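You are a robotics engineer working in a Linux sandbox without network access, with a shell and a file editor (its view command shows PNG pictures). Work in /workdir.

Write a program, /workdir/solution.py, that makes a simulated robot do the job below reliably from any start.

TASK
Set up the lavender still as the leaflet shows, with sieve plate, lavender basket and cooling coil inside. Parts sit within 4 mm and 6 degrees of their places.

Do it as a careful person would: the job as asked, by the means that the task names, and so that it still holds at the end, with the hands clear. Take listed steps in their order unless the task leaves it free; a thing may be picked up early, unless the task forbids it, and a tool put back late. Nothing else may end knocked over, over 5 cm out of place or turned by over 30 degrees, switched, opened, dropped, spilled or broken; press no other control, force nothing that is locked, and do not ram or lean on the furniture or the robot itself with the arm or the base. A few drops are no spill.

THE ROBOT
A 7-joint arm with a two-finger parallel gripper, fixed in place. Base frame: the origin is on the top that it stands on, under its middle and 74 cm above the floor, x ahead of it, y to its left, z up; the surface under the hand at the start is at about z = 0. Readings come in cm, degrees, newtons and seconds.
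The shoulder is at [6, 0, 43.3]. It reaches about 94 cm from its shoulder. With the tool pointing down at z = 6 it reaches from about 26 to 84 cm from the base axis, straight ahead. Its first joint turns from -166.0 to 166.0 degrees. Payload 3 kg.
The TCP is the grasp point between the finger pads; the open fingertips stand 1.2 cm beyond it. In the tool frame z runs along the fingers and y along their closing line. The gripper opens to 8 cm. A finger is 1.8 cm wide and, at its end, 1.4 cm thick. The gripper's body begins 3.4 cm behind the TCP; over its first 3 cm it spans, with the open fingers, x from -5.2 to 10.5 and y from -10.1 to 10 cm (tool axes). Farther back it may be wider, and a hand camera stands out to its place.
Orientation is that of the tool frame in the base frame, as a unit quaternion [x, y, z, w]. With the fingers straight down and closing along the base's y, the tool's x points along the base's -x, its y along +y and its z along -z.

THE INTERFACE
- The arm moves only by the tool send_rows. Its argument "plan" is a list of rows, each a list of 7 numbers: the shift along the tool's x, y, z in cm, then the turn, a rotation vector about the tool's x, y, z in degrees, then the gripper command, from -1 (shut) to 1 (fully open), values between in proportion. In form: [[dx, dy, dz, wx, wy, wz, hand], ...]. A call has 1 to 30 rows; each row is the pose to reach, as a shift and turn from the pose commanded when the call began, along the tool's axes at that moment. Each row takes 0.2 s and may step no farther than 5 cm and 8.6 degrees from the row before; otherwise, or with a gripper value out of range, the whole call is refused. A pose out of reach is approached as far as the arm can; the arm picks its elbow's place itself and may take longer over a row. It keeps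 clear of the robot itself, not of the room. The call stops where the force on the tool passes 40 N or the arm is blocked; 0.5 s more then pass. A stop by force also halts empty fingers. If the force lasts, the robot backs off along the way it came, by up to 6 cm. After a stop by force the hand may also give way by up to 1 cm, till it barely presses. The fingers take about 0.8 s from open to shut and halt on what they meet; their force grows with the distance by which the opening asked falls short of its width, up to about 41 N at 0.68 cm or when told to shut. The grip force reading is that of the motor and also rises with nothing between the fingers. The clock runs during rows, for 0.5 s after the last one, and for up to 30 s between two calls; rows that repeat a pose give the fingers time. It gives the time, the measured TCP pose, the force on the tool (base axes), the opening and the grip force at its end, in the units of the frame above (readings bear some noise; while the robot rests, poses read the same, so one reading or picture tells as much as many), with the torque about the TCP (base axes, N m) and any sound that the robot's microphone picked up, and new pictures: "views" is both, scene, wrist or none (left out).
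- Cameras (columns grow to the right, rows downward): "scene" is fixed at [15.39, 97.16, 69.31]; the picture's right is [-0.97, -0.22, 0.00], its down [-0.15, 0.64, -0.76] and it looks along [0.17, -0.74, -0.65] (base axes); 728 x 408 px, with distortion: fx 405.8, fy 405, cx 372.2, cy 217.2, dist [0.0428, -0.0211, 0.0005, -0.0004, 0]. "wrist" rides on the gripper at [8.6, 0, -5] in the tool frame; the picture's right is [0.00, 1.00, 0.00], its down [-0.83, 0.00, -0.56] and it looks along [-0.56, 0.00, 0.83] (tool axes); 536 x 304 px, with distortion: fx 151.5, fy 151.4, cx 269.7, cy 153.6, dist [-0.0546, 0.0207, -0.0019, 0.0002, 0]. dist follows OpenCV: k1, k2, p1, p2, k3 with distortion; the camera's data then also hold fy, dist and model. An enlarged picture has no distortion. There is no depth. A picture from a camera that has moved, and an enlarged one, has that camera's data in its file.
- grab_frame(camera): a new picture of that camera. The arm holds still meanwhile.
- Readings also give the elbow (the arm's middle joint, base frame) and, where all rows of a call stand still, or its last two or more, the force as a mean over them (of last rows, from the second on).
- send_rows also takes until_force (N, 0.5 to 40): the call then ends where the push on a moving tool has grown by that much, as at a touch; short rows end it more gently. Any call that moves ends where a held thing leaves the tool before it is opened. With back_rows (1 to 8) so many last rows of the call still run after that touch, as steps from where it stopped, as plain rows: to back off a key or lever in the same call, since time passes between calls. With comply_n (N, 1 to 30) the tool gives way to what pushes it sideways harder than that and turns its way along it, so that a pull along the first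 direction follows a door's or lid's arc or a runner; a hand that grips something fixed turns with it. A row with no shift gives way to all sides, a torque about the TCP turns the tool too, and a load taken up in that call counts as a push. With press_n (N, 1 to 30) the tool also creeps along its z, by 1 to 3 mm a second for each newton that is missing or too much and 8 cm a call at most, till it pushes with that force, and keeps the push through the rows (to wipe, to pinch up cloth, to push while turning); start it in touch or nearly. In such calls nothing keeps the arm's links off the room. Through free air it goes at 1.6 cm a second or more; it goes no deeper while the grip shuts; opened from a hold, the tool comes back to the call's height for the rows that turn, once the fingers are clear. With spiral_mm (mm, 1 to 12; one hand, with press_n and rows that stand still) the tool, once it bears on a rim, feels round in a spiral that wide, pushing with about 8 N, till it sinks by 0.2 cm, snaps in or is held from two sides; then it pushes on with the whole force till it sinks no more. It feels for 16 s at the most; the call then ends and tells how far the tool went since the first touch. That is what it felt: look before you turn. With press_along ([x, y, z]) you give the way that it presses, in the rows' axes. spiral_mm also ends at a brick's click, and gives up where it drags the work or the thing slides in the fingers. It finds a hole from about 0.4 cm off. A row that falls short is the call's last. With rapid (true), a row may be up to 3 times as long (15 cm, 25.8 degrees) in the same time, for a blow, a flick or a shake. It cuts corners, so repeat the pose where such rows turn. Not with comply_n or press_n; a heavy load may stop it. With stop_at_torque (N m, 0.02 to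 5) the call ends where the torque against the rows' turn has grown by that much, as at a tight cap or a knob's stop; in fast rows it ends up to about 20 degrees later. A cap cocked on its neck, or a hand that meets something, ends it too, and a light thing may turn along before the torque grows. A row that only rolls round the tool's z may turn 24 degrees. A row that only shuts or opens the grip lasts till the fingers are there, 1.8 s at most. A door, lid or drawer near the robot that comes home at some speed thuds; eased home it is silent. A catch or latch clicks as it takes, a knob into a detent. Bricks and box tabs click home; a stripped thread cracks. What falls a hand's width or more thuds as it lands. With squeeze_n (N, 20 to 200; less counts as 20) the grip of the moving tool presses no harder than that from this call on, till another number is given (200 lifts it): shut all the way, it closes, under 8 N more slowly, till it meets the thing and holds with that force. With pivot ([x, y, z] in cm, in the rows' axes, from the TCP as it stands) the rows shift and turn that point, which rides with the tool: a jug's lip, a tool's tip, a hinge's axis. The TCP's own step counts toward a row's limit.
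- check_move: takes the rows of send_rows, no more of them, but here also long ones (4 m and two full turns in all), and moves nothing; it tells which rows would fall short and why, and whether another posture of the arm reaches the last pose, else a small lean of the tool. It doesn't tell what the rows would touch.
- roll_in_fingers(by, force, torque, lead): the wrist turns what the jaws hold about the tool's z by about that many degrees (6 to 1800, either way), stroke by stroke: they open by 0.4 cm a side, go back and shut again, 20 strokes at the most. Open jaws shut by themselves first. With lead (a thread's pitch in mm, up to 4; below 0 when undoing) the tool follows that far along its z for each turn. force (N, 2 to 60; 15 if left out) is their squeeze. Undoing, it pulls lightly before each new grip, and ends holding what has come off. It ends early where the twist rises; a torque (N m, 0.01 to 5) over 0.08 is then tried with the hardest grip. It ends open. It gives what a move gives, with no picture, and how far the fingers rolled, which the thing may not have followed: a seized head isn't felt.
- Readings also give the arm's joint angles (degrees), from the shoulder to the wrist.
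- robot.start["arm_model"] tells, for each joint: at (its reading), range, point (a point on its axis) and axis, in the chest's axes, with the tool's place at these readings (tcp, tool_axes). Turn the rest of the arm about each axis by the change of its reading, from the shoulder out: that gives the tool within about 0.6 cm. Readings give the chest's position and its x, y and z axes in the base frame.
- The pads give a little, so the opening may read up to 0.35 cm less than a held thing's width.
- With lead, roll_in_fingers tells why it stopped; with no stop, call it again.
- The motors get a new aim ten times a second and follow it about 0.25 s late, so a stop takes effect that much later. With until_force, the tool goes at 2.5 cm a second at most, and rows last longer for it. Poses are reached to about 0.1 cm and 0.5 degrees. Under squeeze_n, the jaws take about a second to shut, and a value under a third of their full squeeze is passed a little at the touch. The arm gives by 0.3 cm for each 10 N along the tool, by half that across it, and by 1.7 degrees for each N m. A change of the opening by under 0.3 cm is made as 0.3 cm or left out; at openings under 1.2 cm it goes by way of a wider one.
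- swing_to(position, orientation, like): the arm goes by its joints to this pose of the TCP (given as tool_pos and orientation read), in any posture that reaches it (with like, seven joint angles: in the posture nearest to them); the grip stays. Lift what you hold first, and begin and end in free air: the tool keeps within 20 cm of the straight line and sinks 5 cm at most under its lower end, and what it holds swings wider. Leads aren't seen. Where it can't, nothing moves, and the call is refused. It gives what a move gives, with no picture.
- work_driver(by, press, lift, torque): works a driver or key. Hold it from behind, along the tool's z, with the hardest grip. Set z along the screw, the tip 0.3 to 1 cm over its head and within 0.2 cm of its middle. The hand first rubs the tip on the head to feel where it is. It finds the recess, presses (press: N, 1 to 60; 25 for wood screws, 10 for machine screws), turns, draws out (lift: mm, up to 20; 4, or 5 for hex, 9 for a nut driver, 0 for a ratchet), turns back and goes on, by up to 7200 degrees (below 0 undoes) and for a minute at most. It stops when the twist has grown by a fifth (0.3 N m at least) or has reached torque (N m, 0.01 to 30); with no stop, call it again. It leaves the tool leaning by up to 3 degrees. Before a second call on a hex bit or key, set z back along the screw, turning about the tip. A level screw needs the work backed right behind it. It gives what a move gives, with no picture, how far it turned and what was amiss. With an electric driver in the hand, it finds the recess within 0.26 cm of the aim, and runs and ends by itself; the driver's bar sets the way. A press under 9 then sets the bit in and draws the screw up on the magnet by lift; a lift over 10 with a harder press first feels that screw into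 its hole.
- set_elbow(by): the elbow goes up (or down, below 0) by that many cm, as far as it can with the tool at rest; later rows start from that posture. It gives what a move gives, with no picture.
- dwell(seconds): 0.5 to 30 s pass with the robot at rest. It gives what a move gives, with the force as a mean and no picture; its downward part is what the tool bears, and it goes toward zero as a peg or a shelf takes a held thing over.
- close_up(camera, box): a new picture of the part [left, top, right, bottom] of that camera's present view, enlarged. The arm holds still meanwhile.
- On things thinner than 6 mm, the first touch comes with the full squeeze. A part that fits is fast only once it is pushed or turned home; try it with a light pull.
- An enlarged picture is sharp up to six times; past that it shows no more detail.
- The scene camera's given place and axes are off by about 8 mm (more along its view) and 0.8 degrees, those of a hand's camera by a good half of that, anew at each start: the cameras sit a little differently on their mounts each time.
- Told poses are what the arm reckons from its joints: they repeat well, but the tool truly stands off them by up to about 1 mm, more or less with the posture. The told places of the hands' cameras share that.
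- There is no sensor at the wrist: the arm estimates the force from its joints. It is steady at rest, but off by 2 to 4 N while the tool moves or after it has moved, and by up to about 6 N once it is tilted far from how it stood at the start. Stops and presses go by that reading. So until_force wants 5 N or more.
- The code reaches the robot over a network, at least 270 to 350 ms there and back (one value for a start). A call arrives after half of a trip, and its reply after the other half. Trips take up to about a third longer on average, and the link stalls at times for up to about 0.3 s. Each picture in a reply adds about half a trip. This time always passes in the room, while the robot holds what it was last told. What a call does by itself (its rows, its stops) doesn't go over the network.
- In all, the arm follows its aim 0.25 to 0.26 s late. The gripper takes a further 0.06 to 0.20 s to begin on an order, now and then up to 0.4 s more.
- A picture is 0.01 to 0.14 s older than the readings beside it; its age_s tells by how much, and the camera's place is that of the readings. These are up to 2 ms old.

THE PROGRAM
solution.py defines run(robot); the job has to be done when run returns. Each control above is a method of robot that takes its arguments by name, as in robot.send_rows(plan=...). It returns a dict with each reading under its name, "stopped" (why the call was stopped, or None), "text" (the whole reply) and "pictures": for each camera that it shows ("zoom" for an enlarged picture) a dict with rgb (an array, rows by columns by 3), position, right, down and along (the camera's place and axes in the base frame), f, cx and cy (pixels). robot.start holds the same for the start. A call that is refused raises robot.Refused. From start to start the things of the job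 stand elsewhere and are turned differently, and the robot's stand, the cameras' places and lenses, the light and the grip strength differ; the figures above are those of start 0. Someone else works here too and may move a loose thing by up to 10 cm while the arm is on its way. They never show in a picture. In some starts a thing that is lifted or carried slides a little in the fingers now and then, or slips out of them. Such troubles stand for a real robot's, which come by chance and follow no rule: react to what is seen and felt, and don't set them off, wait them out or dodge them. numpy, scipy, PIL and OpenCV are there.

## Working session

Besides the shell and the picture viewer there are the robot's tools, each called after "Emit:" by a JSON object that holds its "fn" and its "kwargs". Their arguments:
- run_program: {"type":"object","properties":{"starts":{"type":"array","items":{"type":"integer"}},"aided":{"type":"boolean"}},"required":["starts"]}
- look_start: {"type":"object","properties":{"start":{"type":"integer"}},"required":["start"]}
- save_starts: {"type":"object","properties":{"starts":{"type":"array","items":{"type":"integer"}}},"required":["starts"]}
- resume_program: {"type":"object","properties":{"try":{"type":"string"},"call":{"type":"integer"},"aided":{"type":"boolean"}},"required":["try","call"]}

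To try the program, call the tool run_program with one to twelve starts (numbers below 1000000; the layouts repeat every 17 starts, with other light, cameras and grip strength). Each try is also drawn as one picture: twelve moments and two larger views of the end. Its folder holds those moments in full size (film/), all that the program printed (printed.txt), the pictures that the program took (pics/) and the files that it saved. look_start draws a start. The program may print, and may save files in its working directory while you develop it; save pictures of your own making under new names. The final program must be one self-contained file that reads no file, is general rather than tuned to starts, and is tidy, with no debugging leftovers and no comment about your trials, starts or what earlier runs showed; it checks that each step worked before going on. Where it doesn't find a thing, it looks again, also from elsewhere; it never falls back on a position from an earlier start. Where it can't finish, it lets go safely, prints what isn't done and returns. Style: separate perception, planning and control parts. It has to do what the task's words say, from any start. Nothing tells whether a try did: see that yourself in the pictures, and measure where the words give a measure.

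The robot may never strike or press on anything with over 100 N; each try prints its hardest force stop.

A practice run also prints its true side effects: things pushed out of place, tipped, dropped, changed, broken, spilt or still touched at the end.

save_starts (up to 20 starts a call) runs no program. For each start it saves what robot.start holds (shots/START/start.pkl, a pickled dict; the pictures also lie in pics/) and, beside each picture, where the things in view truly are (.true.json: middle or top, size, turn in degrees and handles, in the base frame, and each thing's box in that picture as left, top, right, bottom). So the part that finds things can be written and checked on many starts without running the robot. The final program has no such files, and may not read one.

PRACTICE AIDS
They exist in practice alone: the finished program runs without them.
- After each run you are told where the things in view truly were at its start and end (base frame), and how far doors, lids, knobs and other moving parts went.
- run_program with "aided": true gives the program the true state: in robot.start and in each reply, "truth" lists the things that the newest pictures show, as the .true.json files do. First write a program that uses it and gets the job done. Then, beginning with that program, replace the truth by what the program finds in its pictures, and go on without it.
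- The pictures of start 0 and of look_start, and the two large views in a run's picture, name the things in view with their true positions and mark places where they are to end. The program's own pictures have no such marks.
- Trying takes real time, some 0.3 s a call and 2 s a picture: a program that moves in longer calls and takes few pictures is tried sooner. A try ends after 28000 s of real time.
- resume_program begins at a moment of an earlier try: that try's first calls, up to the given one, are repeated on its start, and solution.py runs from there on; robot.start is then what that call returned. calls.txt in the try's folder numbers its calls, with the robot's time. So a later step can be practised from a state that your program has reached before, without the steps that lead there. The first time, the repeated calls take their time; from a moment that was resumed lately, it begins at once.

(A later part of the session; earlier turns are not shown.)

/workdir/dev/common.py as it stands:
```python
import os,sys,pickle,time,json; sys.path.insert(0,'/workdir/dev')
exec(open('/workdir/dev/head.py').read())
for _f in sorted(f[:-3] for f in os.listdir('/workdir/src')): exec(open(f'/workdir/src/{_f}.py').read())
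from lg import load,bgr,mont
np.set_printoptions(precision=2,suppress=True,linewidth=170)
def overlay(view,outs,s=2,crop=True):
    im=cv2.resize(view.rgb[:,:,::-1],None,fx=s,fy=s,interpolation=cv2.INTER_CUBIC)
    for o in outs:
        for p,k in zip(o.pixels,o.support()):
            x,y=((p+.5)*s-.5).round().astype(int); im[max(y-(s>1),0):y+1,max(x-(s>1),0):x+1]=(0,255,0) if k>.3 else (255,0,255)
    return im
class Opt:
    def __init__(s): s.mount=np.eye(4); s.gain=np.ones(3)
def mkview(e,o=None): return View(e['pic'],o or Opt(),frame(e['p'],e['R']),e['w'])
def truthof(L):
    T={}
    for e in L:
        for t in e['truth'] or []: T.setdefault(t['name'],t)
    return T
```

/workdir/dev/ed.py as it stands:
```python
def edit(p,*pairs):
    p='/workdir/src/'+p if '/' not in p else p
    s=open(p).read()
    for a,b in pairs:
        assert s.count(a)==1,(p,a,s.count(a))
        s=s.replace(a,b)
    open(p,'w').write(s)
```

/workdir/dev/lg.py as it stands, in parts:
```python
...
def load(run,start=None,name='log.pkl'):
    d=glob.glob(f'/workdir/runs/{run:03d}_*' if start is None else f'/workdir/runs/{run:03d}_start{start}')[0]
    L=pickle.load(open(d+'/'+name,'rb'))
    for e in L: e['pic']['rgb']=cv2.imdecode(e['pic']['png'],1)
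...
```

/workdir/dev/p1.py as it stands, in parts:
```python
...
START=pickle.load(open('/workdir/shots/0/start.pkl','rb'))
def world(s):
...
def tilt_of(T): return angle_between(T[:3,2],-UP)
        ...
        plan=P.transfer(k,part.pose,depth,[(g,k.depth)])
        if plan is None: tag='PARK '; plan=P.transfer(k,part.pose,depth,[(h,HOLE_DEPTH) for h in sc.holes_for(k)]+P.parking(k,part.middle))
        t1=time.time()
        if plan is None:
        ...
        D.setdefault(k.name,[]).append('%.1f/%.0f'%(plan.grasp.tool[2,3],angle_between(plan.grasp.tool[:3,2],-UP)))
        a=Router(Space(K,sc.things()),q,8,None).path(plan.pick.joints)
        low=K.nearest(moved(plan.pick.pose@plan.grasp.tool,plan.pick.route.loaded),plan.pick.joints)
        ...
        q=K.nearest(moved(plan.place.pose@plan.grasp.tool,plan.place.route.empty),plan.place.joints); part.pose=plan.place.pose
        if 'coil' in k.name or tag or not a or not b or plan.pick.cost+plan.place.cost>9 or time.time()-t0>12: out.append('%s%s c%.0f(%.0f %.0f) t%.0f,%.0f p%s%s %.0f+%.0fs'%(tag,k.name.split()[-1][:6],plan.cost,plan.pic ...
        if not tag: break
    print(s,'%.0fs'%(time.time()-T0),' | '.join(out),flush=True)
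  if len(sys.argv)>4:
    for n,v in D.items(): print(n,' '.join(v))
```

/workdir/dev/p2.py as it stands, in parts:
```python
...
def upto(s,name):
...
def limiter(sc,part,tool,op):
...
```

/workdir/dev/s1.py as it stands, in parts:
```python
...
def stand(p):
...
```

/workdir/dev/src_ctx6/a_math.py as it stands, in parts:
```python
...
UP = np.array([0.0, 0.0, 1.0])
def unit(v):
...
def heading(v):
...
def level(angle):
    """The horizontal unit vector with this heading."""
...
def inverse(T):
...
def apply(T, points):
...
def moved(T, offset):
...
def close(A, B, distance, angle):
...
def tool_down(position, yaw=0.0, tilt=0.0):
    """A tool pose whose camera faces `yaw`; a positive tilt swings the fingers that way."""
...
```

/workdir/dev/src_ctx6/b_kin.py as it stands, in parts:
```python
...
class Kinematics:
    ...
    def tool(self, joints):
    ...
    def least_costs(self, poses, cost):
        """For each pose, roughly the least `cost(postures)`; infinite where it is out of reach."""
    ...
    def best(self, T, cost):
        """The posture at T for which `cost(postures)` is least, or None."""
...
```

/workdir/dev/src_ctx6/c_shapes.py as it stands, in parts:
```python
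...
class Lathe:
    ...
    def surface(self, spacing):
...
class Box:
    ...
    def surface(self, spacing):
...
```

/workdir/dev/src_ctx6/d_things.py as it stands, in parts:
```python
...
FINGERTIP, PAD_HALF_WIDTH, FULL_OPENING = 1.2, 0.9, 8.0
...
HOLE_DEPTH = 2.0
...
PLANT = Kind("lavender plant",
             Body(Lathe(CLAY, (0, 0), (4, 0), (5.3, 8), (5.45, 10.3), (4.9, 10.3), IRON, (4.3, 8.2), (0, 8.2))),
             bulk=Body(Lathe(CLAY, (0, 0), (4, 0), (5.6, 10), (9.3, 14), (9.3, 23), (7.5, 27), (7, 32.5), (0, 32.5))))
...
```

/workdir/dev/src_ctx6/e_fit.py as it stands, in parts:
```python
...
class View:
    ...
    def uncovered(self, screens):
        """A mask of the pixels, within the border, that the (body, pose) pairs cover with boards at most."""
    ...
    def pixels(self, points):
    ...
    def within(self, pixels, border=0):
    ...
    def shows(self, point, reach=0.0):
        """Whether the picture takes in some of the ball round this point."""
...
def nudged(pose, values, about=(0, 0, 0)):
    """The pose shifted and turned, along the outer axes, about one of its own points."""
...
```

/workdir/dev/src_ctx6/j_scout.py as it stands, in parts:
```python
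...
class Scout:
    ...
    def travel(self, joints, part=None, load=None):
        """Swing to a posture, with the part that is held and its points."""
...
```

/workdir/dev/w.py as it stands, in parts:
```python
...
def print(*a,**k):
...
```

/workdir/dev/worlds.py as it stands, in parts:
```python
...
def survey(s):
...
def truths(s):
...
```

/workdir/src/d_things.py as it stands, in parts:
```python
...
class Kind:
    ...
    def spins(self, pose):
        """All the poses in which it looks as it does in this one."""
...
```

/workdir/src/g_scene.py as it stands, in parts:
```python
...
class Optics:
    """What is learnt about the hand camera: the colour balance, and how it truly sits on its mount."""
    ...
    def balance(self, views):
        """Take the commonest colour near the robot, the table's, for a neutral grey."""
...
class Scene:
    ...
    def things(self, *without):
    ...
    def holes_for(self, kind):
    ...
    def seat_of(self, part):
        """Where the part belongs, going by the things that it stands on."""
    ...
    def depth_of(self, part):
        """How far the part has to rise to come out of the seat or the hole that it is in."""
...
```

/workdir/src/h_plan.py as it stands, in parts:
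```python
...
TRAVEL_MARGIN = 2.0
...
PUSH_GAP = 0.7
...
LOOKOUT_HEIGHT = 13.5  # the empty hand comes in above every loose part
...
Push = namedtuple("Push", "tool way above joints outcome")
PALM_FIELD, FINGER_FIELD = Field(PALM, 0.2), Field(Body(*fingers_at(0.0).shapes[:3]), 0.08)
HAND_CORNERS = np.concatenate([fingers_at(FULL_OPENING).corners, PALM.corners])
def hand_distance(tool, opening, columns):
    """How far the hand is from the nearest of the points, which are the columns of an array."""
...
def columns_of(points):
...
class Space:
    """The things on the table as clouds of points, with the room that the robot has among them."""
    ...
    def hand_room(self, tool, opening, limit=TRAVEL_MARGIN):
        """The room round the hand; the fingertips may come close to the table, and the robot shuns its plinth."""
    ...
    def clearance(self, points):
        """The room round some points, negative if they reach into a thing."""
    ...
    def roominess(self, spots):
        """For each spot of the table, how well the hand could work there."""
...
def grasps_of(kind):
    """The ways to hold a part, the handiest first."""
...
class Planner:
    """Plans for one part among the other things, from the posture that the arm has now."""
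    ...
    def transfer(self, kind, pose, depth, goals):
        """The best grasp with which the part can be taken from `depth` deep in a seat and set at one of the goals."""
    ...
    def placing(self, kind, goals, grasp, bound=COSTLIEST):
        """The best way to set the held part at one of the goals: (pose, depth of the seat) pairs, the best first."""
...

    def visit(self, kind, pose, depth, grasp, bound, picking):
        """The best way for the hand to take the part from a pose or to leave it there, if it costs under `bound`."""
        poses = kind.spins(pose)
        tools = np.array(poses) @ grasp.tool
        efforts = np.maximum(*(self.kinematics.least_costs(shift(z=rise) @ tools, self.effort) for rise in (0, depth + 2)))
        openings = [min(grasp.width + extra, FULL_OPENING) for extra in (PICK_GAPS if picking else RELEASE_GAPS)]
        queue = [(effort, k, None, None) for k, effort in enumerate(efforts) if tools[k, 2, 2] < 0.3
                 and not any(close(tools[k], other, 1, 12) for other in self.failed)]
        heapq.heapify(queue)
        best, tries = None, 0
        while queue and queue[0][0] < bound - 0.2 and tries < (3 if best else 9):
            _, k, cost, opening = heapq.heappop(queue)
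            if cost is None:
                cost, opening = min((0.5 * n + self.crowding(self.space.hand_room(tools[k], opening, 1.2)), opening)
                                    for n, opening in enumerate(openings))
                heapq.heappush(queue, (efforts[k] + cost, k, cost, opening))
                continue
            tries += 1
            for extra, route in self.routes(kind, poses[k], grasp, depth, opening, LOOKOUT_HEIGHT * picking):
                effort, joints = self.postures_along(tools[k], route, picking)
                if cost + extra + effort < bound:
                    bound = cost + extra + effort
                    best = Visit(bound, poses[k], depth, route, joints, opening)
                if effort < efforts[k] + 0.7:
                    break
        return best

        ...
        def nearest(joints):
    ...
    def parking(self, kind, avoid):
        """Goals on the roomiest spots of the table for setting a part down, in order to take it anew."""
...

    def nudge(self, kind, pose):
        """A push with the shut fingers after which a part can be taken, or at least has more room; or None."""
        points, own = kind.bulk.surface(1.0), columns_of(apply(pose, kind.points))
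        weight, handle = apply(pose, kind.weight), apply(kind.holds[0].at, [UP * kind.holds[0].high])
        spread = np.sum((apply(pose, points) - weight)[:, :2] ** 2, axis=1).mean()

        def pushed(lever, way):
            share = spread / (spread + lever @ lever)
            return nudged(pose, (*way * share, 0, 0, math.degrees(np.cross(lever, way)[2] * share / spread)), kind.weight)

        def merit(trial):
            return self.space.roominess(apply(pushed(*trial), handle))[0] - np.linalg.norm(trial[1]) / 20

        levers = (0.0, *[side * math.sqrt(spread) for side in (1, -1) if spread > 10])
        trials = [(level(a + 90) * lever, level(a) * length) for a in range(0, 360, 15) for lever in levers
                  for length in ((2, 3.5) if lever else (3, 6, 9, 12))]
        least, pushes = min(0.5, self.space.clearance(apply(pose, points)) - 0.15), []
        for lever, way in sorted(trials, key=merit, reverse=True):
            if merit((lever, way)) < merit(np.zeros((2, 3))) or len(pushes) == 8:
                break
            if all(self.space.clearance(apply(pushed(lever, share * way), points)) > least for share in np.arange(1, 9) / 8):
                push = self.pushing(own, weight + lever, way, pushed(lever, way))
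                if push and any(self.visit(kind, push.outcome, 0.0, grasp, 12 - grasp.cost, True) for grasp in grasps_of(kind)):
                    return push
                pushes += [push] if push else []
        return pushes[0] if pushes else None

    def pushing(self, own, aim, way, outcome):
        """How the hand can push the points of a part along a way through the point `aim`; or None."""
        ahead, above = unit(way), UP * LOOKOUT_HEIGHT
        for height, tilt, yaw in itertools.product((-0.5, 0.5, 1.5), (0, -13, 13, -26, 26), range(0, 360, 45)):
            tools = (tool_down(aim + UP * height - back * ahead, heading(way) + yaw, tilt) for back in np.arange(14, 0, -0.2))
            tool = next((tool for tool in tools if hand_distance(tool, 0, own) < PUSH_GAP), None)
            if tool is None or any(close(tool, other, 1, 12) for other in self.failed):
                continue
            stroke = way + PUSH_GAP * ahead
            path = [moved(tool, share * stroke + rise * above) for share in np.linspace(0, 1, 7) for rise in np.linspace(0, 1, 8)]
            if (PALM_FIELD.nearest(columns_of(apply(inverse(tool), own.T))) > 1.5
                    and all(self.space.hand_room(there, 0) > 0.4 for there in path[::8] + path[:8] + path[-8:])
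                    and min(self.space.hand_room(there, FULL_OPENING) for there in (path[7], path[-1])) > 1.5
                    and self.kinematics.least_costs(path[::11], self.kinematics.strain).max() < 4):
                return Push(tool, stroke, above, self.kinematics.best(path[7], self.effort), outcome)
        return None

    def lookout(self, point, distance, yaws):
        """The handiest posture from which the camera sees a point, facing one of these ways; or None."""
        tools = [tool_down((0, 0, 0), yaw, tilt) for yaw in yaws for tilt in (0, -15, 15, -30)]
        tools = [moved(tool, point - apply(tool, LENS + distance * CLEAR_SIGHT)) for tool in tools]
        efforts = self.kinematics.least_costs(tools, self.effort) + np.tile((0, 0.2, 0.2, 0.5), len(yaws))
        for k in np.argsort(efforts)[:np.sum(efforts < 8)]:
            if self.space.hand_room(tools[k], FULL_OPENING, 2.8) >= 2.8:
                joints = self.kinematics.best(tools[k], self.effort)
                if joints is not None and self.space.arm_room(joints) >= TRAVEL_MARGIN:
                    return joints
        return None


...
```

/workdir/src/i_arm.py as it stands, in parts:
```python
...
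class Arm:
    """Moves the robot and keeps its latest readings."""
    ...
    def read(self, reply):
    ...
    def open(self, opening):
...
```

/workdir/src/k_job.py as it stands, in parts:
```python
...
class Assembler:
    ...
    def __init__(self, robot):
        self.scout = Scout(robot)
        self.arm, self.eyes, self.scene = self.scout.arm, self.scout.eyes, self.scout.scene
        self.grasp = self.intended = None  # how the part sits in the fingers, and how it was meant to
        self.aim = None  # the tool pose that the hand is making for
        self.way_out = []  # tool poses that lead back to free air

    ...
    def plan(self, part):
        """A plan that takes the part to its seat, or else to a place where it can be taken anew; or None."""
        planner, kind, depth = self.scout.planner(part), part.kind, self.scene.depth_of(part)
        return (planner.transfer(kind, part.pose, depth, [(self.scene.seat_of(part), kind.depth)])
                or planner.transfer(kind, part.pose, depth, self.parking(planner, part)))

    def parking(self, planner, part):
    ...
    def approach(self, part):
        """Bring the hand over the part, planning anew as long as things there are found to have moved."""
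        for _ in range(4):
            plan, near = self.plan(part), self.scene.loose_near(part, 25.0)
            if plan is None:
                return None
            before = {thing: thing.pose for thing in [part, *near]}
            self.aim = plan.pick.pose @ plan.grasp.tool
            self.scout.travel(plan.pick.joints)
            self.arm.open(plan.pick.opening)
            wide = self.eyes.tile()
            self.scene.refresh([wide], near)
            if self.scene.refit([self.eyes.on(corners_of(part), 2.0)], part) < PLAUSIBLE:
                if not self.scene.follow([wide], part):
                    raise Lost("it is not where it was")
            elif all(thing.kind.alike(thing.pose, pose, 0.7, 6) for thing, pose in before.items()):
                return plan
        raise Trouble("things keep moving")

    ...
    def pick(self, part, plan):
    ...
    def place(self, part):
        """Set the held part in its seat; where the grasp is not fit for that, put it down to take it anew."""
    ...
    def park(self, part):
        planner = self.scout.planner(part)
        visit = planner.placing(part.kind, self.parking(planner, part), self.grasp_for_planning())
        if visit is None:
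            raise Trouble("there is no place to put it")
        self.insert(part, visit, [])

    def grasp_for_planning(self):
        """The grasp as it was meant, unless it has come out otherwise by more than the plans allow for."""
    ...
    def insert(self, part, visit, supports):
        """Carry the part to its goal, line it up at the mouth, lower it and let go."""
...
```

```bash
cd /workdir/dev && export OMP_NUM_THREADS=1; python3 - <<'E'
from ed import edit
edit('h_plan.py',("""        spread = np.sum((apply(pose, points) - weight)[:, :2] ** 2, axis=1).mean()
""","""        flat = (own.T - weight) * (1, 1, 0)
        spread = np.sum(flat ** 2, axis=1).mean()
"""),("""        levers = (0.0, *[side * math.sqrt(spread) for side in (1, -1) if spread > 10])
        trials = [(level(a + 90) * lever, level(a) * length) for a in range(0, 360, 15) for lever in levers
                  for length in ((2, 3.5) if lever else (3, 6, 9, 12))]
""","""        trials = [(np.zeros(3), level(a) * length) for a in range(0, 360, 15) for length in (3, 6, 9, 12)]
        trials += [(level(a + side) * (extent - 1.5), level(a) * length) for a in range(0, 360, 15) for side in (90, -90)
                   for length in (2, 3.5) if (extent := np.max(flat @ level(a + side))) > 4.5]
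"""),("""            if (PALM_FIELD.nearest(columns_of(apply(inverse(tool), own.T))) > 1.5
""","""            if (PALM_FIELD.nearest(columns_of(apply(inverse(tool), own.T))) > 1.5
                    and hand_distance(moved(tool, PUSH_GAP * ahead), 0, own) < 0.1
"""))
E
(timeout 560 python3 p1.py 3 > /tmp/a.txt 2>&1 &  timeout 560 python3 p1.py 12 > /tmp/b.txt 2>&1; wait); cat /tmp/a.txt /tmp/b.txt; cat > t.py <<'E'
from p2 import *
for s in (5,6,7,10,13,2):
    sc,part=upto(s,'flask'); k=part.kind; P=Planner(K,sc.things(part),START['joint angles']); g0=sc.seat_of(part)
    print(s,'flask at',part.middle,'seat',g0[:3,3],'stand yaw %.0f'%heading(sc.stand.pose[:3,0]))
    for g in [g for g in grasps_of(k) if g.width<3 and abs(g.tool[2,3]-4.5)<.45 and tilt_of(g.tool)<23][:8]:
        a=P.visit(k,part.pose,0,g,30,True); b=P.placing(k,[(g0,k.depth)],g)
        if a or b: print('  z%.2f t%+.0f c%.1f'%(g.tool[2,3],math.degrees(math.asin(g.tool[0,2])),g.cost),a and '%.1f'%a.cost,b and '%.1f room %.2f'%(b.cost,P.space.hand_room(b.pose@g.tool,b.opening)),end=';')
    print()
E
python3 t.py
```

```text
3 39s flask c12(6 6) t8,8 p13 4+0s | cooling coil NOPLAN 4+6s None
12 38s cooling coil NOPLAN 4+3s (array([47.38, -9.23,  3.79]), array([0.96, 3.57, 0.  ]), 13.000000000000014) | PARK coil c10(1 1) t44,44 p23 4+0s | coil c6(1 3) t11,90 p13 1+0s
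5 flask at [  1.37 -15.69   2.6 ] seat [ 27.82 -15.09   2.22] stand yaw -131
  z4.36 t+8 c0.3 None 5.8 room 0.45;  z4.61 t+8 c0.3 None 5.9 room 0.49;
6 flask at [ 15.39 -14.51   2.6 ] seat [26.55 -1.29  2.14] stand yaw -88
  z4.39 t-15 c0.5 7.8 None;  z4.64 t-15 c0.6 7.7 None;
7 flask at [  3.37 -17.42   2.6 ] seat [ 22.62 -20.99   2.21] stand yaw -134
  z4.36 t+8 c0.3 None 5.9 room 0.45;  z4.61 t+8 c0.3 None 6.0 room 0.49;  z4.39 t-15 c0.5 9.3 None;  z4.64 t-15 c0.6 8.8 None;
10 flask at [ 20.07 -12.27   2.6 ] seat [26.09  7.2   2.34] stand yaw -174
  z4.36 t+8 c0.3 None 6.6 room 0.45;  z4.61 t+8 c0.3 None 6.5 room 0.49;  z4.39 t-15 c0.5 4.7 None;  z4.64 t-15 c0.6 4.2 None;
13 flask at [ -1.48 -17.64   2.6 ] seat [ 20.09 -18.79   2.23] stand yaw -136
  z4.36 t+8 c0.3 None 13.5 room 0.45;  z4.61 t+8 c0.3 None 14.3 room 0.32;  z4.39 t-15 c0.5 6.5 None;  z4.64 t-15 c0.6 6.4 None;
2 flask at [ 14.22 -14.8    2.6 ] seat [26.07 14.56  2.32] stand yaw -92
  z4.36 t+8 c0.3 None 7.4 room 0.45;  z4.61 t+8 c0.3 None 7.8 room 0.49;  z4.39 t-15 c0.5 6.4 None;  z4.64 t-15 c0.6 6.8 None;
```

```bash
cd /workdir/dev && export OMP_NUM_THREADS=1; cat > t.py <<'E'
from p2 import *
sc,part=upto(3,'coil'); k=part.kind; P=Planner(K,sc.things(part),START['joint angles'])
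f=P.pushing
def g(own,aim,way,out):
    r=f(own,aim,way,out); print('push',aim,way,r is not None); return r
P.pushing=g
print(P.nudge(k,part.pose))
pts=k.bulk.surface(1.0); w=apply(part.pose,k.weight); ax=part.pose[:3,2]
for ang in (0,4,8,12):
  for piv in (0,3):
    T=nudged(part.pose,(0,0,0,0,0,ang),(0,0,piv)); print(ang,piv,'%.2f'%P.space.clearance(apply(T,pts)),'%.2f'%P.space.roominess(apply(T,[[0,0,14]]))[0],end=' | ')
E
python3 t.py
```

```text
push [48.82 -6.77  2.28] [-0.91 -3.38  0.  ] False
push [48.82 -6.77  2.28] [-0.52 -1.93  0.  ] False
push [47.48 -7.91  2.28] [-0.  -3.5  0. ] False
push [ 51.98 -12.     2.28] [-1.93  0.52  0.  ] False
push [47.48 -7.91  2.28] [-0. -2.  0.] False
push [46.99 -9.55  2.28] [ 0.91 -3.38  0.  ] False
push [53.97 -4.59  2.28] [-1.93  0.52  0.  ] False
push [46.99 -9.55  2.28] [ 0.52 -1.93  0.  ] False
push [55.17 -4.28  2.28] [-1.73  1.    0.  ] False
push [ 47.45 -11.16   2.28] [ 1.   -1.73  0.  ] False
push [ 47.45 -11.16   2.28] [ 1.75 -3.03  0.  ] False
push [ 50.34 -12.66   2.28] [-3.03  1.75  0.  ] False
push [56.3  -4.69  2.28] [-1.41  1.41  0.  ] False
push [ 50.34 -12.66   2.28] [-1.73  1.    0.  ] False
push [ 48.66 -12.33   2.28] [ 1.41 -1.41  0.  ] False
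push [57.03 -5.63  2.28] [-1.    1.73  0.  ] False
push [57.5  -6.73  2.28] [-0.52  1.93  0.  ] False
push [ 48.66 -12.33   2.28] [ 2.47 -2.47  0.  ] False
push [ 48.66 -12.33   2.28] [-2.47  2.47  0.  ] False
None
0 0 -0.63 7.33 | 0 3 -0.63 7.33 | 4 0 -0.63 7.48 | 4 3 -0.63 7.48 | 8 0 -0.63 7.50 | 8 3 -0.63 7.49 | 12 0 -0.63 7.36 | 12 3 -0.63 7.49 | 
```

```bash
cd /workdir/dev && export OMP_NUM_THREADS=1; python3 - <<'E'
from ed import edit
p='/workdir/src/h_plan.py'; s=open(p).read()
a=s.index("    def nudge(self, kind, pose):"); b=s.index("    def pushing(self")
s=s[:a]+'''    def nudge(self, kind, pose):
        """The push with the shut fingers that leaves the most room for taking a part, or None."""
        points, weight = apply(pose, kind.points), apply(pose, kind.weight)
        flat = (points - weight) * (1, 1, 0)
        spread = np.sum(flat ** 2, axis=1).mean()
        hands = [(spin @ grasp.tool, min(grasp.width + 1, FULL_OPENING)) for grasp in grasps_of(kind)
                 if grasp.cost < grasps_of(kind)[0].cost + 5 for spin in kind.spins(pose)]
        hands = [hand for hand in hands if hand[0][2, 2] < -0.5 and Space(None, []).hand_room(moved(hand[0], [99, 0, 0]), 0) > 0.5]
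        hands = hands[::len(hands) // 150 + 1]

        def motion(lever, way):
            share = spread / (spread + lever @ lever)
            return nudged(np.eye(4), (*way * share, 0, 0, math.degrees(np.cross(lever, way)[2] * share / spread)), weight)

        def merit(lever, way):
            move = motion(lever, way)
            access = max([0.0] + [self.space.hand_room(move @ tool, opening) for tool, opening in hands])
            return 3 * access + self.space.roominess(apply(move, [weight]))[0] - np.linalg.norm(way) / 10

        trials = [(np.zeros(3), level(a) * length) for a in range(0, 360, 15) for length in (3, 6, 9, 12)]
        trials += [(level(a + side) * (extent - inset), level(a) * length) for a in range(0, 360, 15) for side in (90, -90)
                   for length in (2, 3.5) for inset in (1.2, 2.8) if (extent := np.max(flat @ level(a + side))) > 4.5]
        least, now = min(0.5, self.space.clearance(points) - 0.15), merit(*np.zeros((2, 3)))
        rated = [(merit(lever, way), lever, way) for lever, way in trials
                 if all(self.space.clearance(apply(motion(lever, k / 6 * way), points[::3])) > least for k in range(1, 7))]
        pushes = (self.pushing(columns_of(points), weight + lever, way, motion(lever, way) @ pose)
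                  for rating, lever, way in sorted(rated, key=lambda entry: -entry[0]) if rating > now)
        return next(filter(None, pushes), None)

'''+s[b:]
open(p,'w').write(s)
E
cat > t.py <<'E'
from p2 import *
sc,part=upto(3,'coil'); k=part.kind; P=Planner(K,sc.things(part),START['joint angles'])
f=P.pushing; C=[]
def g(own,aim,way,out):
    r=f(own,aim,way,out); C.append((own,aim,way)); len(C)<5 and print('push',aim,way,r is not None); return r
P.pushing=g
print(P.nudge(k,part.pose))
own,aim,way=C[0]; ahead=unit(way); above=UP*13.5
for height, tilt, yaw in itertools.product((-0.5,0.5), (0, -13, 13, -26, 26), (90,270)):
    tools = (tool_down(aim + UP * height - back * ahead, heading(way) + yaw, tilt) for back in np.arange(14, 0, -0.2))
    tool = next((tool for tool in tools if hand_distance(tool, 0, own) < PUSH_GAP), None)
    if tool is None: continue
    stroke = way + PUSH_GAP * ahead
    path = [moved(tool, share * stroke + rise * above) for share in np.linspace(0, 1, 7) for rise in np.linspace(0, 1, 8)]
    print(height,tilt,yaw,np.array([PALM_FIELD.nearest(columns_of(apply(inverse(tool), own.T))),hand_distance(moved(tool, PUSH_GAP * ahead), 0, own),min(P.space.hand_room(there, 0) for there in path[::8] + path[:8] + path[-8:]),P.space.hand_room(path[7],8)]))
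E
python3 t.py
```

```text
push [57.79 -6.65  2.28] [-0.91  3.38  0.  ] False
push [57.29 -5.48  2.28] [-1.75  3.03  0.  ] False
push [55.9  -6.28  2.28] [-1.75  3.03  0.  ] False
push [56.51 -4.48  2.28] [-2.47  2.47  0.  ] False
Push(tool=array([[-0.25, -0.97, -0.06, 51.92],
       [-0.94,  0.26, -0.22, -3.73],
       [ 0.22,  0.  , -0.97,  2.78],
       [ 0.  ,  0.  ,  0.  ,  1.  ]]), way=array([ 4.06, -1.09,  0.  ]), above=array([ 0. ,  0. , 13.5]), joints=array([  0.35,  18.45,  -3.84, 140.95, -27.24,  25.85, -53.2 ]), outcome=array([[-0.06, -0.07,  1.  , 46.87],
       [ 1.  , -0.  ,  0.06, -8.87],
       [ 0.  ,  1.  ,  0.07,  1.73],
       [ 0.  ,  0.  ,  0.  ,  1.  ]]))
-0.5 0 90 [ 0.57  0.38 -3.6  -2.4 ]
-0.5 0 270 [ 0.57  0.38 -3.6  -2.4 ]
-0.5 -13 90 [ 0.57  0.2  -3.7  -3.5 ]
-0.5 -13 270 [ 0.88  0.2  -2.6  -2.4 ]
-0.5 13 90 [ 0.88  0.22 -2.6  -2.4 ]
-0.5 13 270 [ 0.57  0.2  -3.7  -3.5 ]
-0.5 -26 90 [ 0.57  0.2  -3.7  -3.18]
-0.5 -26 270 [ 1.2   0.09 -2.4  -2.4 ]
-0.5 26 90 [ 1.2   0.11 -2.4  -2.4 ]
-0.5 26 270 [ 0.57  0.2  -3.7  -3.18]
0.5 0 90 [ 1.2   0.19 -2.4  -2.2 ]
0.5 0 270 [ 1.2   0.17 -2.4  -2.2 ]
0.5 -13 90 [ 0.8   0.12 -2.4  -2.4 ]
0.5 -13 270 [ 1.62 -0.07 -2.4  -2.4 ]
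0.5 13 90 [ 1.62 -0.05 -2.4  -2.4 ]
0.5 13 270 [ 0.8   0.12 -2.4  -2.4 ]
0.5 -26 90 [ 0.63  0.4  -3.7  -2.74]
0.5 -26 270 [ 2.2   0.03 -2.4  -2.4 ]
0.5 26 90 [ 2.2   0.03 -2.4  -2.4 ]
0.5 26 270 [ 0.63  0.4  -3.7  -2.74]
```

```bash
cd /workdir/dev && export OMP_NUM_THREADS=1; sed -i 's/(0, -13, 13, -26, 26), (90,270))/(0, -13, 13), (0,20,-20))/; s/P.space.hand_room(path\[7\],8)\]))/P.space.hand_room(path[7],8)]),limiter(sc,part,path[0],0),limiter(sc,part,path[7],0),limiter(sc,part,path[48],0))/; s/^print(P.nudge(k,part.pose))/P.nudge(k,part.pose)/' t.py; python3 t.py | tail -18
```

```text
-0.5 0 0 [ 0.92 -0.14 -1.89 -0.5 ] (-1.89, 'plant') (-0.5, 'plant') (0.33, 'plant')
-0.5 0 20 [ 1.03 -0.05 -1.35 -0.33] (-1.35, 'plant') (-0.33, 'plant') (-0.8, 'phial')
-0.5 0 -20 [ 0.76 -0.08 -2.47 -1.4 ] (-2.47, 'plant') (-1.4, 'plant') (0.92, 'board')
-0.5 -13 0 [ 0.61  0.2  -2.89 -1.4 ] (-2.89, 'plant') (-1.4, 'plant') (-0.95, 'plant')
-0.5 -13 20 [ 0.61  0.3  -2.89 -1.4 ] (-2.89, 'plant') (-1.4, 'plant') (-1.07, 'plant')
-0.5 -13 -20 [ 0.65  0.6  -2.55 -1.4 ] (-2.5, 'plant') (-1.4, 'plant') (-0.4, 'plant')
-0.5 13 0 [ 1.73 -0.05 -3.7  -3.09] (-3.7, 'plant') (-3.09, 'plant') (-1.29, 'plant')
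-0.5 13 20 [ 1.73  0.03 -3.7  -2.74] (-3.6, 'plant') (-2.74, 'plant') (-0.8, 'plant')
-0.5 13 -20 [ 1.2   0.04 -3.7  -3.  ] (-3.7, 'plant') (-3.0, 'plant') (-1.4, 'plant')
0.5 0 0 [ 1.75 -0.05 -1.89 -0.44] (-1.89, 'plant') (-0.44, 'plant') (0.05, 'plant')
0.5 0 20 [ 1.75 -0.05 -1.35 -0.3 ] (-1.35, 'plant') (-0.3, 'plant') (-0.6, 'phial')
0.5 0 -20 [ 1.54  0.03 -2.4  -0.9 ] (-2.29, 'plant') (-0.9, 'plant') (0.93, 'plant')
0.5 -13 0 [ 0.7   0.9  -1.32 -0.29] (-1.1, 'plant') (-0.29, 'plant') (-1.01, 'plant')
0.5 -13 20 [ 0.7   0.9  -1.15 -0.31] (-0.97, 'plant') (-0.31, 'plant') (-0.68, 'plant')
0.5 -13 -20 [ 0.88 -0.01 -1.2  -0.63] (-1.0, 'plant') (-0.63, 'plant') (0.05, 'plant')
0.5 13 0 [ 2.62 -0.05 -3.7  -3.09] (-3.7, 'plant') (-3.09, 'plant') (-1.35, 'plant')
0.5 13 20 [ 2.62 -0.05 -3.7  -2.74] (-3.7, 'plant') (-2.74, 'plant') (-1.0, 'plant')
0.5 13 -20 [ 2.2   0.04 -3.7  -3.  ] (-3.7, 'plant') (-3.0, 'plant') (-1.4, 'plant')
```

```bash
cd /workdir/dev && export OMP_NUM_THREADS=1; python3 - <<'E'
from worlds import *
print({(tuple(t['size']),t['yaw']) for s in range(17) for t in truths(s) if 'plant' in t['name']})
E
cat > t.py <<'E'
# carve the plant: voxels that look green/purple in (nearly) all views
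from p1 import *
import matplotlib
E
cat > t.py <<'E'
from p1 import *
out=[]
for s in (3,12,4,9):
    W=pickle.load(open(f'w{s}.pkl','rb')); sc=world(s); L=survey(s); o=Optics(); o.mount=W.get('mount',np.eye(4)); V=[mkview(e,o) for e in L]; o.balance(V)
    for t in sc.others:
        if t.kind is not PLANT: continue
        g=np.arange(-11,11.1,.3); Z=np.arange(9,33,.3); X=np.stack(np.meshgrid(g,g,Z,indexing='ij'),-1); P=X.reshape(-1,3)+t.pose[:3,3]
        hit=np.zeros(len(P)); cnt=np.zeros(len(P)); eyes=[]
        for v in V:
            if not v.shows(t.middle+UP*12,8): continue
            h,sa,b=cv2.split(cv2.cvtColor(v.image/255,cv2.COLOR_RGB2HSV)); m=(((h>70)&(h<165)&(sa>.09))|((h>240)&(h<290)&(sa>.2))).astype(np.uint8); m=cv2.dilate(m,np.ones((3,3)))
            un=v.uncovered([(v.fingers,v.tool)]); px=v.pixels(P); w=v.within(px,2)&(apply(inverse(v.camera),P)[:,2]>3); c,r=px[w].round().astype(int).T
            cnt[w]+=un[r,c]; hit[w]+=m[r,c]*un[r,c]
        ok=(cnt>=4)&(hit>=cnt-.5); R=np.hypot(X[...,0],X[...,1]).ravel(); z=X[...,2].ravel()
        print(s,t.pose[:2,3],int(cnt.max()),ok.sum(),[round(float(np.percentile(R[ok&(abs(z-k)<1)],99)),1) if (ok&(abs(z-k)<1)).sum()>5 else 0 for k in range(10,33,2)])
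E
python3 t.py
```

```text
{((15.9, 17.4, 31.8), -90.0), ((17.5, 18.3, 31.8), -90.0), ((17.5, 18.3, 31.8), -135.0)}
3 [ 63.44 -20.98] 3 0 [0, 0, 0, 0, 0, 0, 0, 0, 0, 0, 0, 0]
3 [ 62.28 -41.09] 2 0 [0, 0, 0, 0, 0, 0, 0, 0, 0, 0, 0, 0]
12 [ 62.51 -31.22] 3 0 [0, 0, 0, 0, 0, 0, 0, 0, 0, 0, 0, 0]
12 [ 63.45 -11.22] 3 0 [0, 0, 0, 0, 0, 0, 0, 0, 0, 0, 0, 0]
4 [ 63.83 -35.95] 2 0 [0, 0, 0, 0, 0, 0, 0, 0, 0, 0, 0, 0]
9 [ 26.66 -63.11] 3 0 [0, 0, 0, 0, 0, 0, 0, 0, 0, 0, 0, 0]
```

```bash
cd /workdir/dev && export OMP_NUM_THREADS=1; python3 - <<'E'
from ed import edit
p='/workdir/src/h_plan.py'; s=open(p).read()
a=s.index("    def pushing(self"); b=s.index("    def lookout(self")
s=s[:a]+'''    def pushing(self, own, aim, way, outcome):
        """How the hand can push the points of a part along a way through the point `aim`; or None."""
        ahead = unit(way)
        stroke = way + PUSH_GAP * ahead
        for height, tilt, yaw in itertools.product((-0.5, 0.5, 1.3, 2.1), (0, -13, 13, -26, 26), range(0, 360, 30)):
            tools = (tool_down(aim + UP * height - back * ahead, heading(way) + yaw, tilt) for back in np.arange(10, 0, -0.2))
            tool = next((tool for tool in tools if hand_distance(tool, 0, own) < PUSH_GAP), None)
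            if tool is None or any(close(tool, other, 1, 12) for other in self.failed):
                continue
            above = -LOOKOUT_HEIGHT * tool[:3, 2]
            down, up = ([moved(tool, end + share * above) for share in np.linspace(0, 1, 12)] for end in (0, stroke))
            along = [moved(tool, share * stroke) for share in np.linspace(0, 1, 8)]
            if (PALM_FIELD.nearest(columns_of(apply(inverse(tool), own.T))) > 1.1
                    and hand_distance(moved(tool, PUSH_GAP * ahead), 0, own) < 0.1
                    and all(self.space.hand_room(there, 0) > 0.4 for there in along + down + up)
                    and all(hand_distance(there, 0, own) > 0.25 for there in down)
                    and min(self.space.hand_room(there, FULL_OPENING) for there in (down[-1], up[-1])) >= TRAVEL_MARGIN
                    and self.kinematics.least_costs(down[::11] + up[::11], self.kinematics.strain).max() < 4):
                return Push(tool, stroke, above, self.kinematics.best(down[-1], self.effort), outcome)
        return None

'''+s[b:]
open(p,'w').write(s)
E
cat > t.py <<'E'
from p2 import *
sc,part=upto(int(sys.argv[1]),'coil'); k=part.kind; P=Planner(K,sc.things(part),START['joint angles'])
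f=P.pushing; C=[]
def g(own,aim,way,out):
    r=f(own,aim,way,out); C.append((own,aim,way)); len(C)<9 and print('push',aim,way,r is not None); return r
P.pushing=g; t0=time.time()
r=P.nudge(k,part.pose); print(r.tool[:3,3],r.tool[:3,2],r.tool[:3,0],r.way,r.outcome[:3,2],time.time()-t0)
p=P.transfer(k,r.outcome,0,[(sc.seat_of(part),k.depth)]); print(p and (p.cost,p.pick.cost,p.grasp.tool[:3,3],tilt_of(p.grasp.tool)))
E
python3 t.py 3; python3 t.py 12
```

```text
push [57.79 -6.65  2.28] [-0.91  3.38  0.  ] False
push [57.29 -5.48  2.28] [-1.75  3.03  0.  ] False
push [55.9  -6.28  2.28] [-1.75  3.03  0.  ] True
[57.9  -9.75  4.38] [-0.   -0.44 -0.9 ] [ 0.    0.9  -0.44] [-2.1   3.64  0.  ] [0.58 0.81 0.07] 4.116173982620239
(np.float64(5.754460108337376), np.float64(0.5458172306712411), array([ 0.  ,  0.  , 13.28]), 60.00000000000002)
push [49.45 -1.5   2.29] [ 0. 12.  0.] False
push [49.45 -1.5   2.29] [ 3.11 11.59  0.  ] False
push [49.45 -1.5   2.29] [ 6.   10.39  0.  ] False
push [49.45 -1.5   2.29] [4.5  7.79 0.  ] False
push [49.45 -1.5   2.29] [-3.11 11.59  0.  ] False
push [49.45 -1.5   2.29] [2.33 8.69 0.  ] False
push [49.45 -1.5   2.29] [6.36 6.36 0.  ] False
push [49.45 -1.5   2.29] [4.24 4.24 0.  ] False
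[46.25 -7.04  3.59] [ 0. -0. -1.] [-1.  0. -0.] [1.85 3.2  0.  ] [ 0.07 -0.99  0.07] 6.150657892227173
None
```

```bash
cd /workdir/dev && export OMP_NUM_THREADS=1; python3 - <<'E'
from ed import edit
p='/workdir/src/h_plan.py'; s=open(p).read()
a=s.index("    def pushing(self"); b=s.index("    def lookout(self")
s=s[:a]+'''    def pushing(self, own, aim, way, outcome):
        """How the hand can push the points of a part along a way through the point `aim`; or None."""
        ahead, room = unit(way), self.space.hand_room
        stroke = way + PUSH_GAP * ahead
        for height, tilt, yaw in itertools.product((-0.5, 0.5, 1.3, 2.1), (0, -13, 13, -26, 26), range(0, 360, 15)):
            tools = (tool_down(aim + UP * height - back * ahead, heading(way) + yaw, tilt) for back in np.arange(10, 0, -0.2))
            tool = next((tool for tool in tools if hand_distance(tool, 0, own) < PUSH_GAP), None)
            if (tool is None or PALM_FIELD.nearest(columns_of(apply(inverse(tool), own.T))) < 1.1
                    or hand_distance(moved(tool, PUSH_GAP * ahead), 0, own) > 0.1
                    or any(room(moved(tool, share * stroke), 0) < 0.4 for share in np.linspace(0, 1, 10))
                    or any(close(tool, other, 1, 12) for other in self.failed)):
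                continue
            for above in LOOKOUT_HEIGHT * np.array([UP, -tool[:3, 2]]):
                down, up = ([moved(tool, end + share * above) for share in np.linspace(0, 1, 12)] for end in (0, stroke))
                if (all(room(there, 0) > 0.4 for there in down + up) and all(hand_distance(there, 0, own) > 0.25 for there in down)
                        and min(room(down[-1], FULL_OPENING), room(up[-1], FULL_OPENING)) > 1.0
                        and self.kinematics.least_costs(down[::11] + up[::11], self.kinematics.strain).max() < 4):
                    return Push(tool, stroke, above, self.kinematics.best(down[-1], self.effort), outcome)
        return None

'''+s[b:]
open(p,'w').write(s)
E
python3 t.py 3 | tail -2; python3 t.py 12 | tail -4;  python3 p1.py 12
```

```text
[58.57 -9.55  4.38] [-0.   -0.44 -0.9 ] [ 0.    0.9  -0.44] [-1.09  4.06  0.  ] [0.58 0.81 0.07] 3.9034438133239746
(np.float64(5.76123349674549), np.float64(0.5525906190793546), array([ 0.  ,  0.  , 13.28]), 60.00000000000002)
push [49.45 -1.5   2.29] [6.36 6.36 0.  ] False
push [49.45 -1.5   2.29] [4.24 4.24 0.  ] False
[46.25 -7.04  3.59] [ 0. -0. -1.] [-1.  0. -0.] [1.85 3.2  0.  ] [ 0.07 -0.99  0.07] 9.375033378601074
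None
12 45s cooling coil NOPLAN 4+9s (array([46.25, -7.04,  3.59]), array([1.85, 3.2 , 0.  ]), 7.016709298534876e-15) | PARK coil c10(1 1) t44,44 p23 4+0s | coil c7(2 2) t37,50 p12 1+0s
```

```bash
cd /workdir/dev && export OMP_NUM_THREADS=1; python3 - <<'E'
from ed import edit
edit('h_plan.py',("""            for above in LOOKOUT_HEIGHT * np.array([UP, -tool[:3, 2]]):
""","""            for above in (rise * direction for rise in (LOOKOUT_HEIGHT, 24) for direction in (UP, -tool[:3, 2])):
"""),("""np.linspace(0, 1, 12)] for end in (0, stroke))""","""np.linspace(0, 1, 20)] for end in (0, stroke))"""),
("min(room(down[-1], FULL_OPENING), room(up[-1], FULL_OPENING)) > 1.0","room(down[-1], FULL_OPENING) >= TRAVEL_MARGIN and room(up[-1], FULL_OPENING) > 1"),
("down[::11] + up[::11]","down[::19] + up[::19]"),
("""        hands = [hand for hand in hands if hand[0][2, 2] < -0.5 and Space(None, []).hand_room(moved(hand[0], [99, 0, 0]), 0) > 0.5]
""","""        hands = [hand for hand in hands if hand[0][2, 2] < -0.5 and apply(hand[0], HAND_CORNERS)[:, 2].min() > 0.1]
"""))
edit('k_job.py',("""        \"\"\"A plan that takes the part to its seat, or else to a place where it can be taken anew; or None.\"\"\"
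        planner, kind, depth = self.scout.planner(part), part.kind, self.scene.depth_of(part)
        return (planner.transfer(kind, part.pose, depth, [(self.scene.seat_of(part), kind.depth)])
                or planner.transfer(kind, part.pose, depth, self.parking(planner, part)))
""","""        \"\"\"A plan that takes the part to its seat, or else to a place where it can be gripped better; or None.\"\"\"
        planner, kind, depth = self.scout.planner(part), part.kind, self.scene.depth_of(part)
        goals = [(self.scene.seat_of(part), kind.depth)]
        direct = planner.transfer(kind, part.pose, depth, goals)
        if direct and (part in self.parked or not any(planner.placing(kind, goals, grasp, direct.place.cost + 4)
                                                      for grasp in grasps_of(kind) if grasp.cost < direct.grasp.cost - 5)):
            return direct
        return planner.transfer(kind, part.pose, depth, self.parking(planner, part)) or direct
"""),("""        self.way_out = []  # tool""","""        self.parked = set()
        self.way_out = []  # tool"""),
("""        self.insert(part, visit, [])
""","""        self.insert(part, visit, [])
        self.parked.add(part)
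"""),
("""            self.scout.travel(plan.pick.joints)
""","""            self.arm.open(min(self.arm.asked, plan.pick.opening))
            self.scout.travel(plan.pick.joints)
"""))
edit('/workdir/dev/p1.py',("""        if plan is None: tag='PARK '; plan=P.transfer(k,part.pose,depth,[(h,HOLE_DEPTH) for h in sc.holes_for(k)]+P.parking(k,part.middle))
""","""        if plan is None or not attempt and any(P.placing(k,[(g,k.depth)],x,plan.place.cost+4) for x in grasps_of(k) if x.cost<plan.grasp.cost-5):
            other=P.transfer(k,part.pose,depth,[(h,HOLE_DEPTH) for h in sc.holes_for(k)]+P.parking(k,part.middle))
            if other: tag='PARK '; plan=other
"""),("q,8,None)","q,plan.pick.opening,None)"),("'coil' in k.name or ",""),("  if len(sys.argv)>4:","  if 0:"))
E
(timeout 560 python3 p1.py 3 12 0 1 2 4 5 6 > /tmp/a.txt 2>&1 &  timeout 560 python3 p1.py 7 8 9 10 11 13 14 15 16 > /tmp/b.txt 2>&1; wait); cat /tmp/a.txt /tmp/b.txt
```

```text
3 42s PARK ring c9(1 0) t0,0 p11 2+0s | flask c12(6 6) t8,8 p13 4+0s | PARK ring c12(3 1) t0,0 p22 5+0s | cooling coil NOPLAN 4+4s (array([58.57, -9.55,  4.38]), array([-1.09,  4.06,  0.  ]), 25.99999999999999)
12 46s PARK ring c9(0 0) t0,0 p21 2+0s | PARK ring c13(4 1) t0,0 p22 2+0s | cooling coil NOPLAN 4+9s (array([46.25, -7.04,  3.59]), array([1.85, 3.2 , 0.  ]), 7.016709298534876e-15) | PARK coil c10(1 1) t44,44 p23 4+0s
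0 54s PARK burner c5(3 1) t40,40 p13 4+0s | PARK ring c9(1 1) t0,0 p11 2+0s | PARK ring c12(3 1) t0,0 p13 4+0s | PARK coil c8(4 1) t24,26 p22 5+0s
1 35s PARK ring c9(1 1) t0,0 p13 2+0s | PARK ring c9(0 0) t0,0 p12 1+0s
2 51s PARK ring c9(1 0) t0,0 p12 2+0s | PARK flask c4(2 1) t30,30 p12 10+0s | PARK funnel c17(5 2) t16,16 p13 5+0s | PARK ring c13(2 1) t40,40 p12 2+0s | PARK coil c7(3 1) t26,26 p21 7+0s
4 24s PARK ring c11(2 1) t0,0 p13 2+0s | PARK ring c10(2 1) t0,0 p21 3+0s
5 35s PARK ring c9(1 1) t0,0 p23 2+0s | PARK flask c3(2 0) t30,30 p13 9+0s | PARK ring c11(3 1) t0,0 p22 3+0s
6 65s PARK ring c9(0 0) t0,0 p11 2+0s | PARK flask c3(1 1) t30,30 p12 9+0s | flask c21(1 14) t15,15 p11 8+0s | PARK ring c10(2 1) t0,0 p13 3+0s | cooler c4(1 1) t40,40 p12 13+0s
7 49s PARK ring c9(1 0) t0,0 p12 2+0s | PARK flask c3(1 0) t40,40 p23 10+0s | PARK ring c11(1 1) t0,0 p13 3+1s
8 50s PARK burner c5(3 1) t40,40 p13 5+0s | PARK ring c9(1 1) t0,0 p11 2+0s | flask c12(4 7) t8,8 p13 8+0s | PARK ring c10(1 1) t0,0 p11 4+0s
9 45s PARK burner c4(1 1) t40,40 p12 4+0s | PARK ring c9(0 1) t0,0 p12 3+0s | PARK ring c11(2 1) t0,0 p13 4+0s
10 50s PARK ring c9(0 0) t0,0 p11 2+0s | PARK flask c3(2 1) t22,22 p22 16+0s | PARK ring c11(2 1) t0,0 p13 3+0s
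11 41s PARK ring c9(1 0) t0,0 p11 2+0s | PARK ring c12(3 1) t0,0 p22 5+0s | neck c22(4 15) t30,30 p21 2+0s
13 49s PARK ring c9(1 1) t0,0 p12 2+0s | flask c22(7 9) t15,15 p12 11+0s | funnel c10(1 9) t0,0 p13 5+0s | PARK ring c11(2 1) t0,0 p23 3+0s
14 42s PARK ring c12(1 1) t40,40 p22 2+0s | PARK ring c13(4 1) t0,0 p22 5+0s | PARK coil c8(1 0) t11,11 p22 9+0s
15 45s PARK ring c9(1 0) t0,0 p11 2+0s | PARK ring c12(3 1) t0,0 p23 4+0s | PARK coil c13(5 1) t36,50 p22 4+0s
16 38s PARK ring c9(0 1) t0,0 p21 2+0s | flask c9(1 8) t8,8 p13 3+1s | PARK ring c12(3 1) t0,0 p33 2+0s
```

```bash
cd /workdir/dev && export OMP_NUM_THREADS=1
python3 - <<'E'
from ed import edit
edit('h_plan.py',("""    def visit(self, kind""","""    def regrasp_pays(self, kind, plan, goals):
        \"\"\"Whether a far better grasp than the plan's would do at the goals, if the part stood free on the table.\"\"\"
        return any(self.placing(kind, goals, grasp, plan.place.cost + 4) for grasp in grasps_of(kind)
                   if grasp.cost < plan.grasp.cost - 5 and apply(grasp.tool, HAND_CORNERS)[:, 2].min() > 0.1)

    def visit(self, kind"""))
edit('k_job.py',("""        if direct and (part in self.parked or not any(planner.placing(kind, goals, grasp, direct.place.cost + 4)
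                                                      for grasp in grasps_of(kind) if grasp.cost < direct.grasp.cost - 5)):
""","""        if direct and (part in self.parked or not planner.regrasp_pays(kind, direct, goals)):
"""))
edit('/workdir/dev/p1.py',("any(P.placing(k,[(g,k.depth)],x,plan.place.cost+4) for x in grasps_of(k) if x.cost<plan.grasp.cost-5)","P.regrasp_pays(k,plan,[(g,k.depth)])"))
E
(timeout 560 python3 p1.py 3 12 0 1 2 4 5 6 > /tmp/a.txt 2>&1 &  timeout 560 python3 p1.py 7 8 9 10 11 13 14 15 16 > /tmp/b.txt 2>&1; wait); cat /tmp/a.txt /tmp/b.txt | sed 's/ [0-9]*+[0-9]*s//g; s/NOPLAN ([^|]*/NUDGE /'; cd ..; ./build.sh dev/w.py
```

```text
3 38s flask c12(6 6) t8,8 p13 | cooling coil NUDGE 
12 46s cooling coil NUDGE | PARK coil c10(1 1) t44,44 p23
0 45s PARK burner c5(3 1) t40,40 p13 | PARK coil c8(4 1) t24,26 p22
1 28s 
2 42s PARK flask c4(2 1) t30,30 p12 | PARK funnel c17(5 2) t16,16 p13 | PARK coil c7(3 1) t26,26 p21
4 23s 
5 36s PARK flask c3(2 0) t30,30 p13
6 56s PARK flask c3(1 1) t30,30 p12 | flask c21(1 14) t15,15 p11
7 45s PARK flask c2(1 0) t40,40 p23
8 46s PARK burner c5(3 1) t40,40 p13 | flask c12(4 7) t8,8 p13
9 37s PARK burner c4(1 1) t40,40 p12
10 43s PARK flask c3(2 1) t22,22 p22
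11 36s neck c22(4 15) t30,30 p21
13 48s flask c22(7 9) t15,15 p12 | funnel c10(1 9) t0,0 p13
14 34s PARK coil c8(2 1) t11,11 p21
15 38s PARK coil c13(5 1) t36,50 p21
16 34s flask c9(1 8) t8,8 p13
2430 solution.py
```

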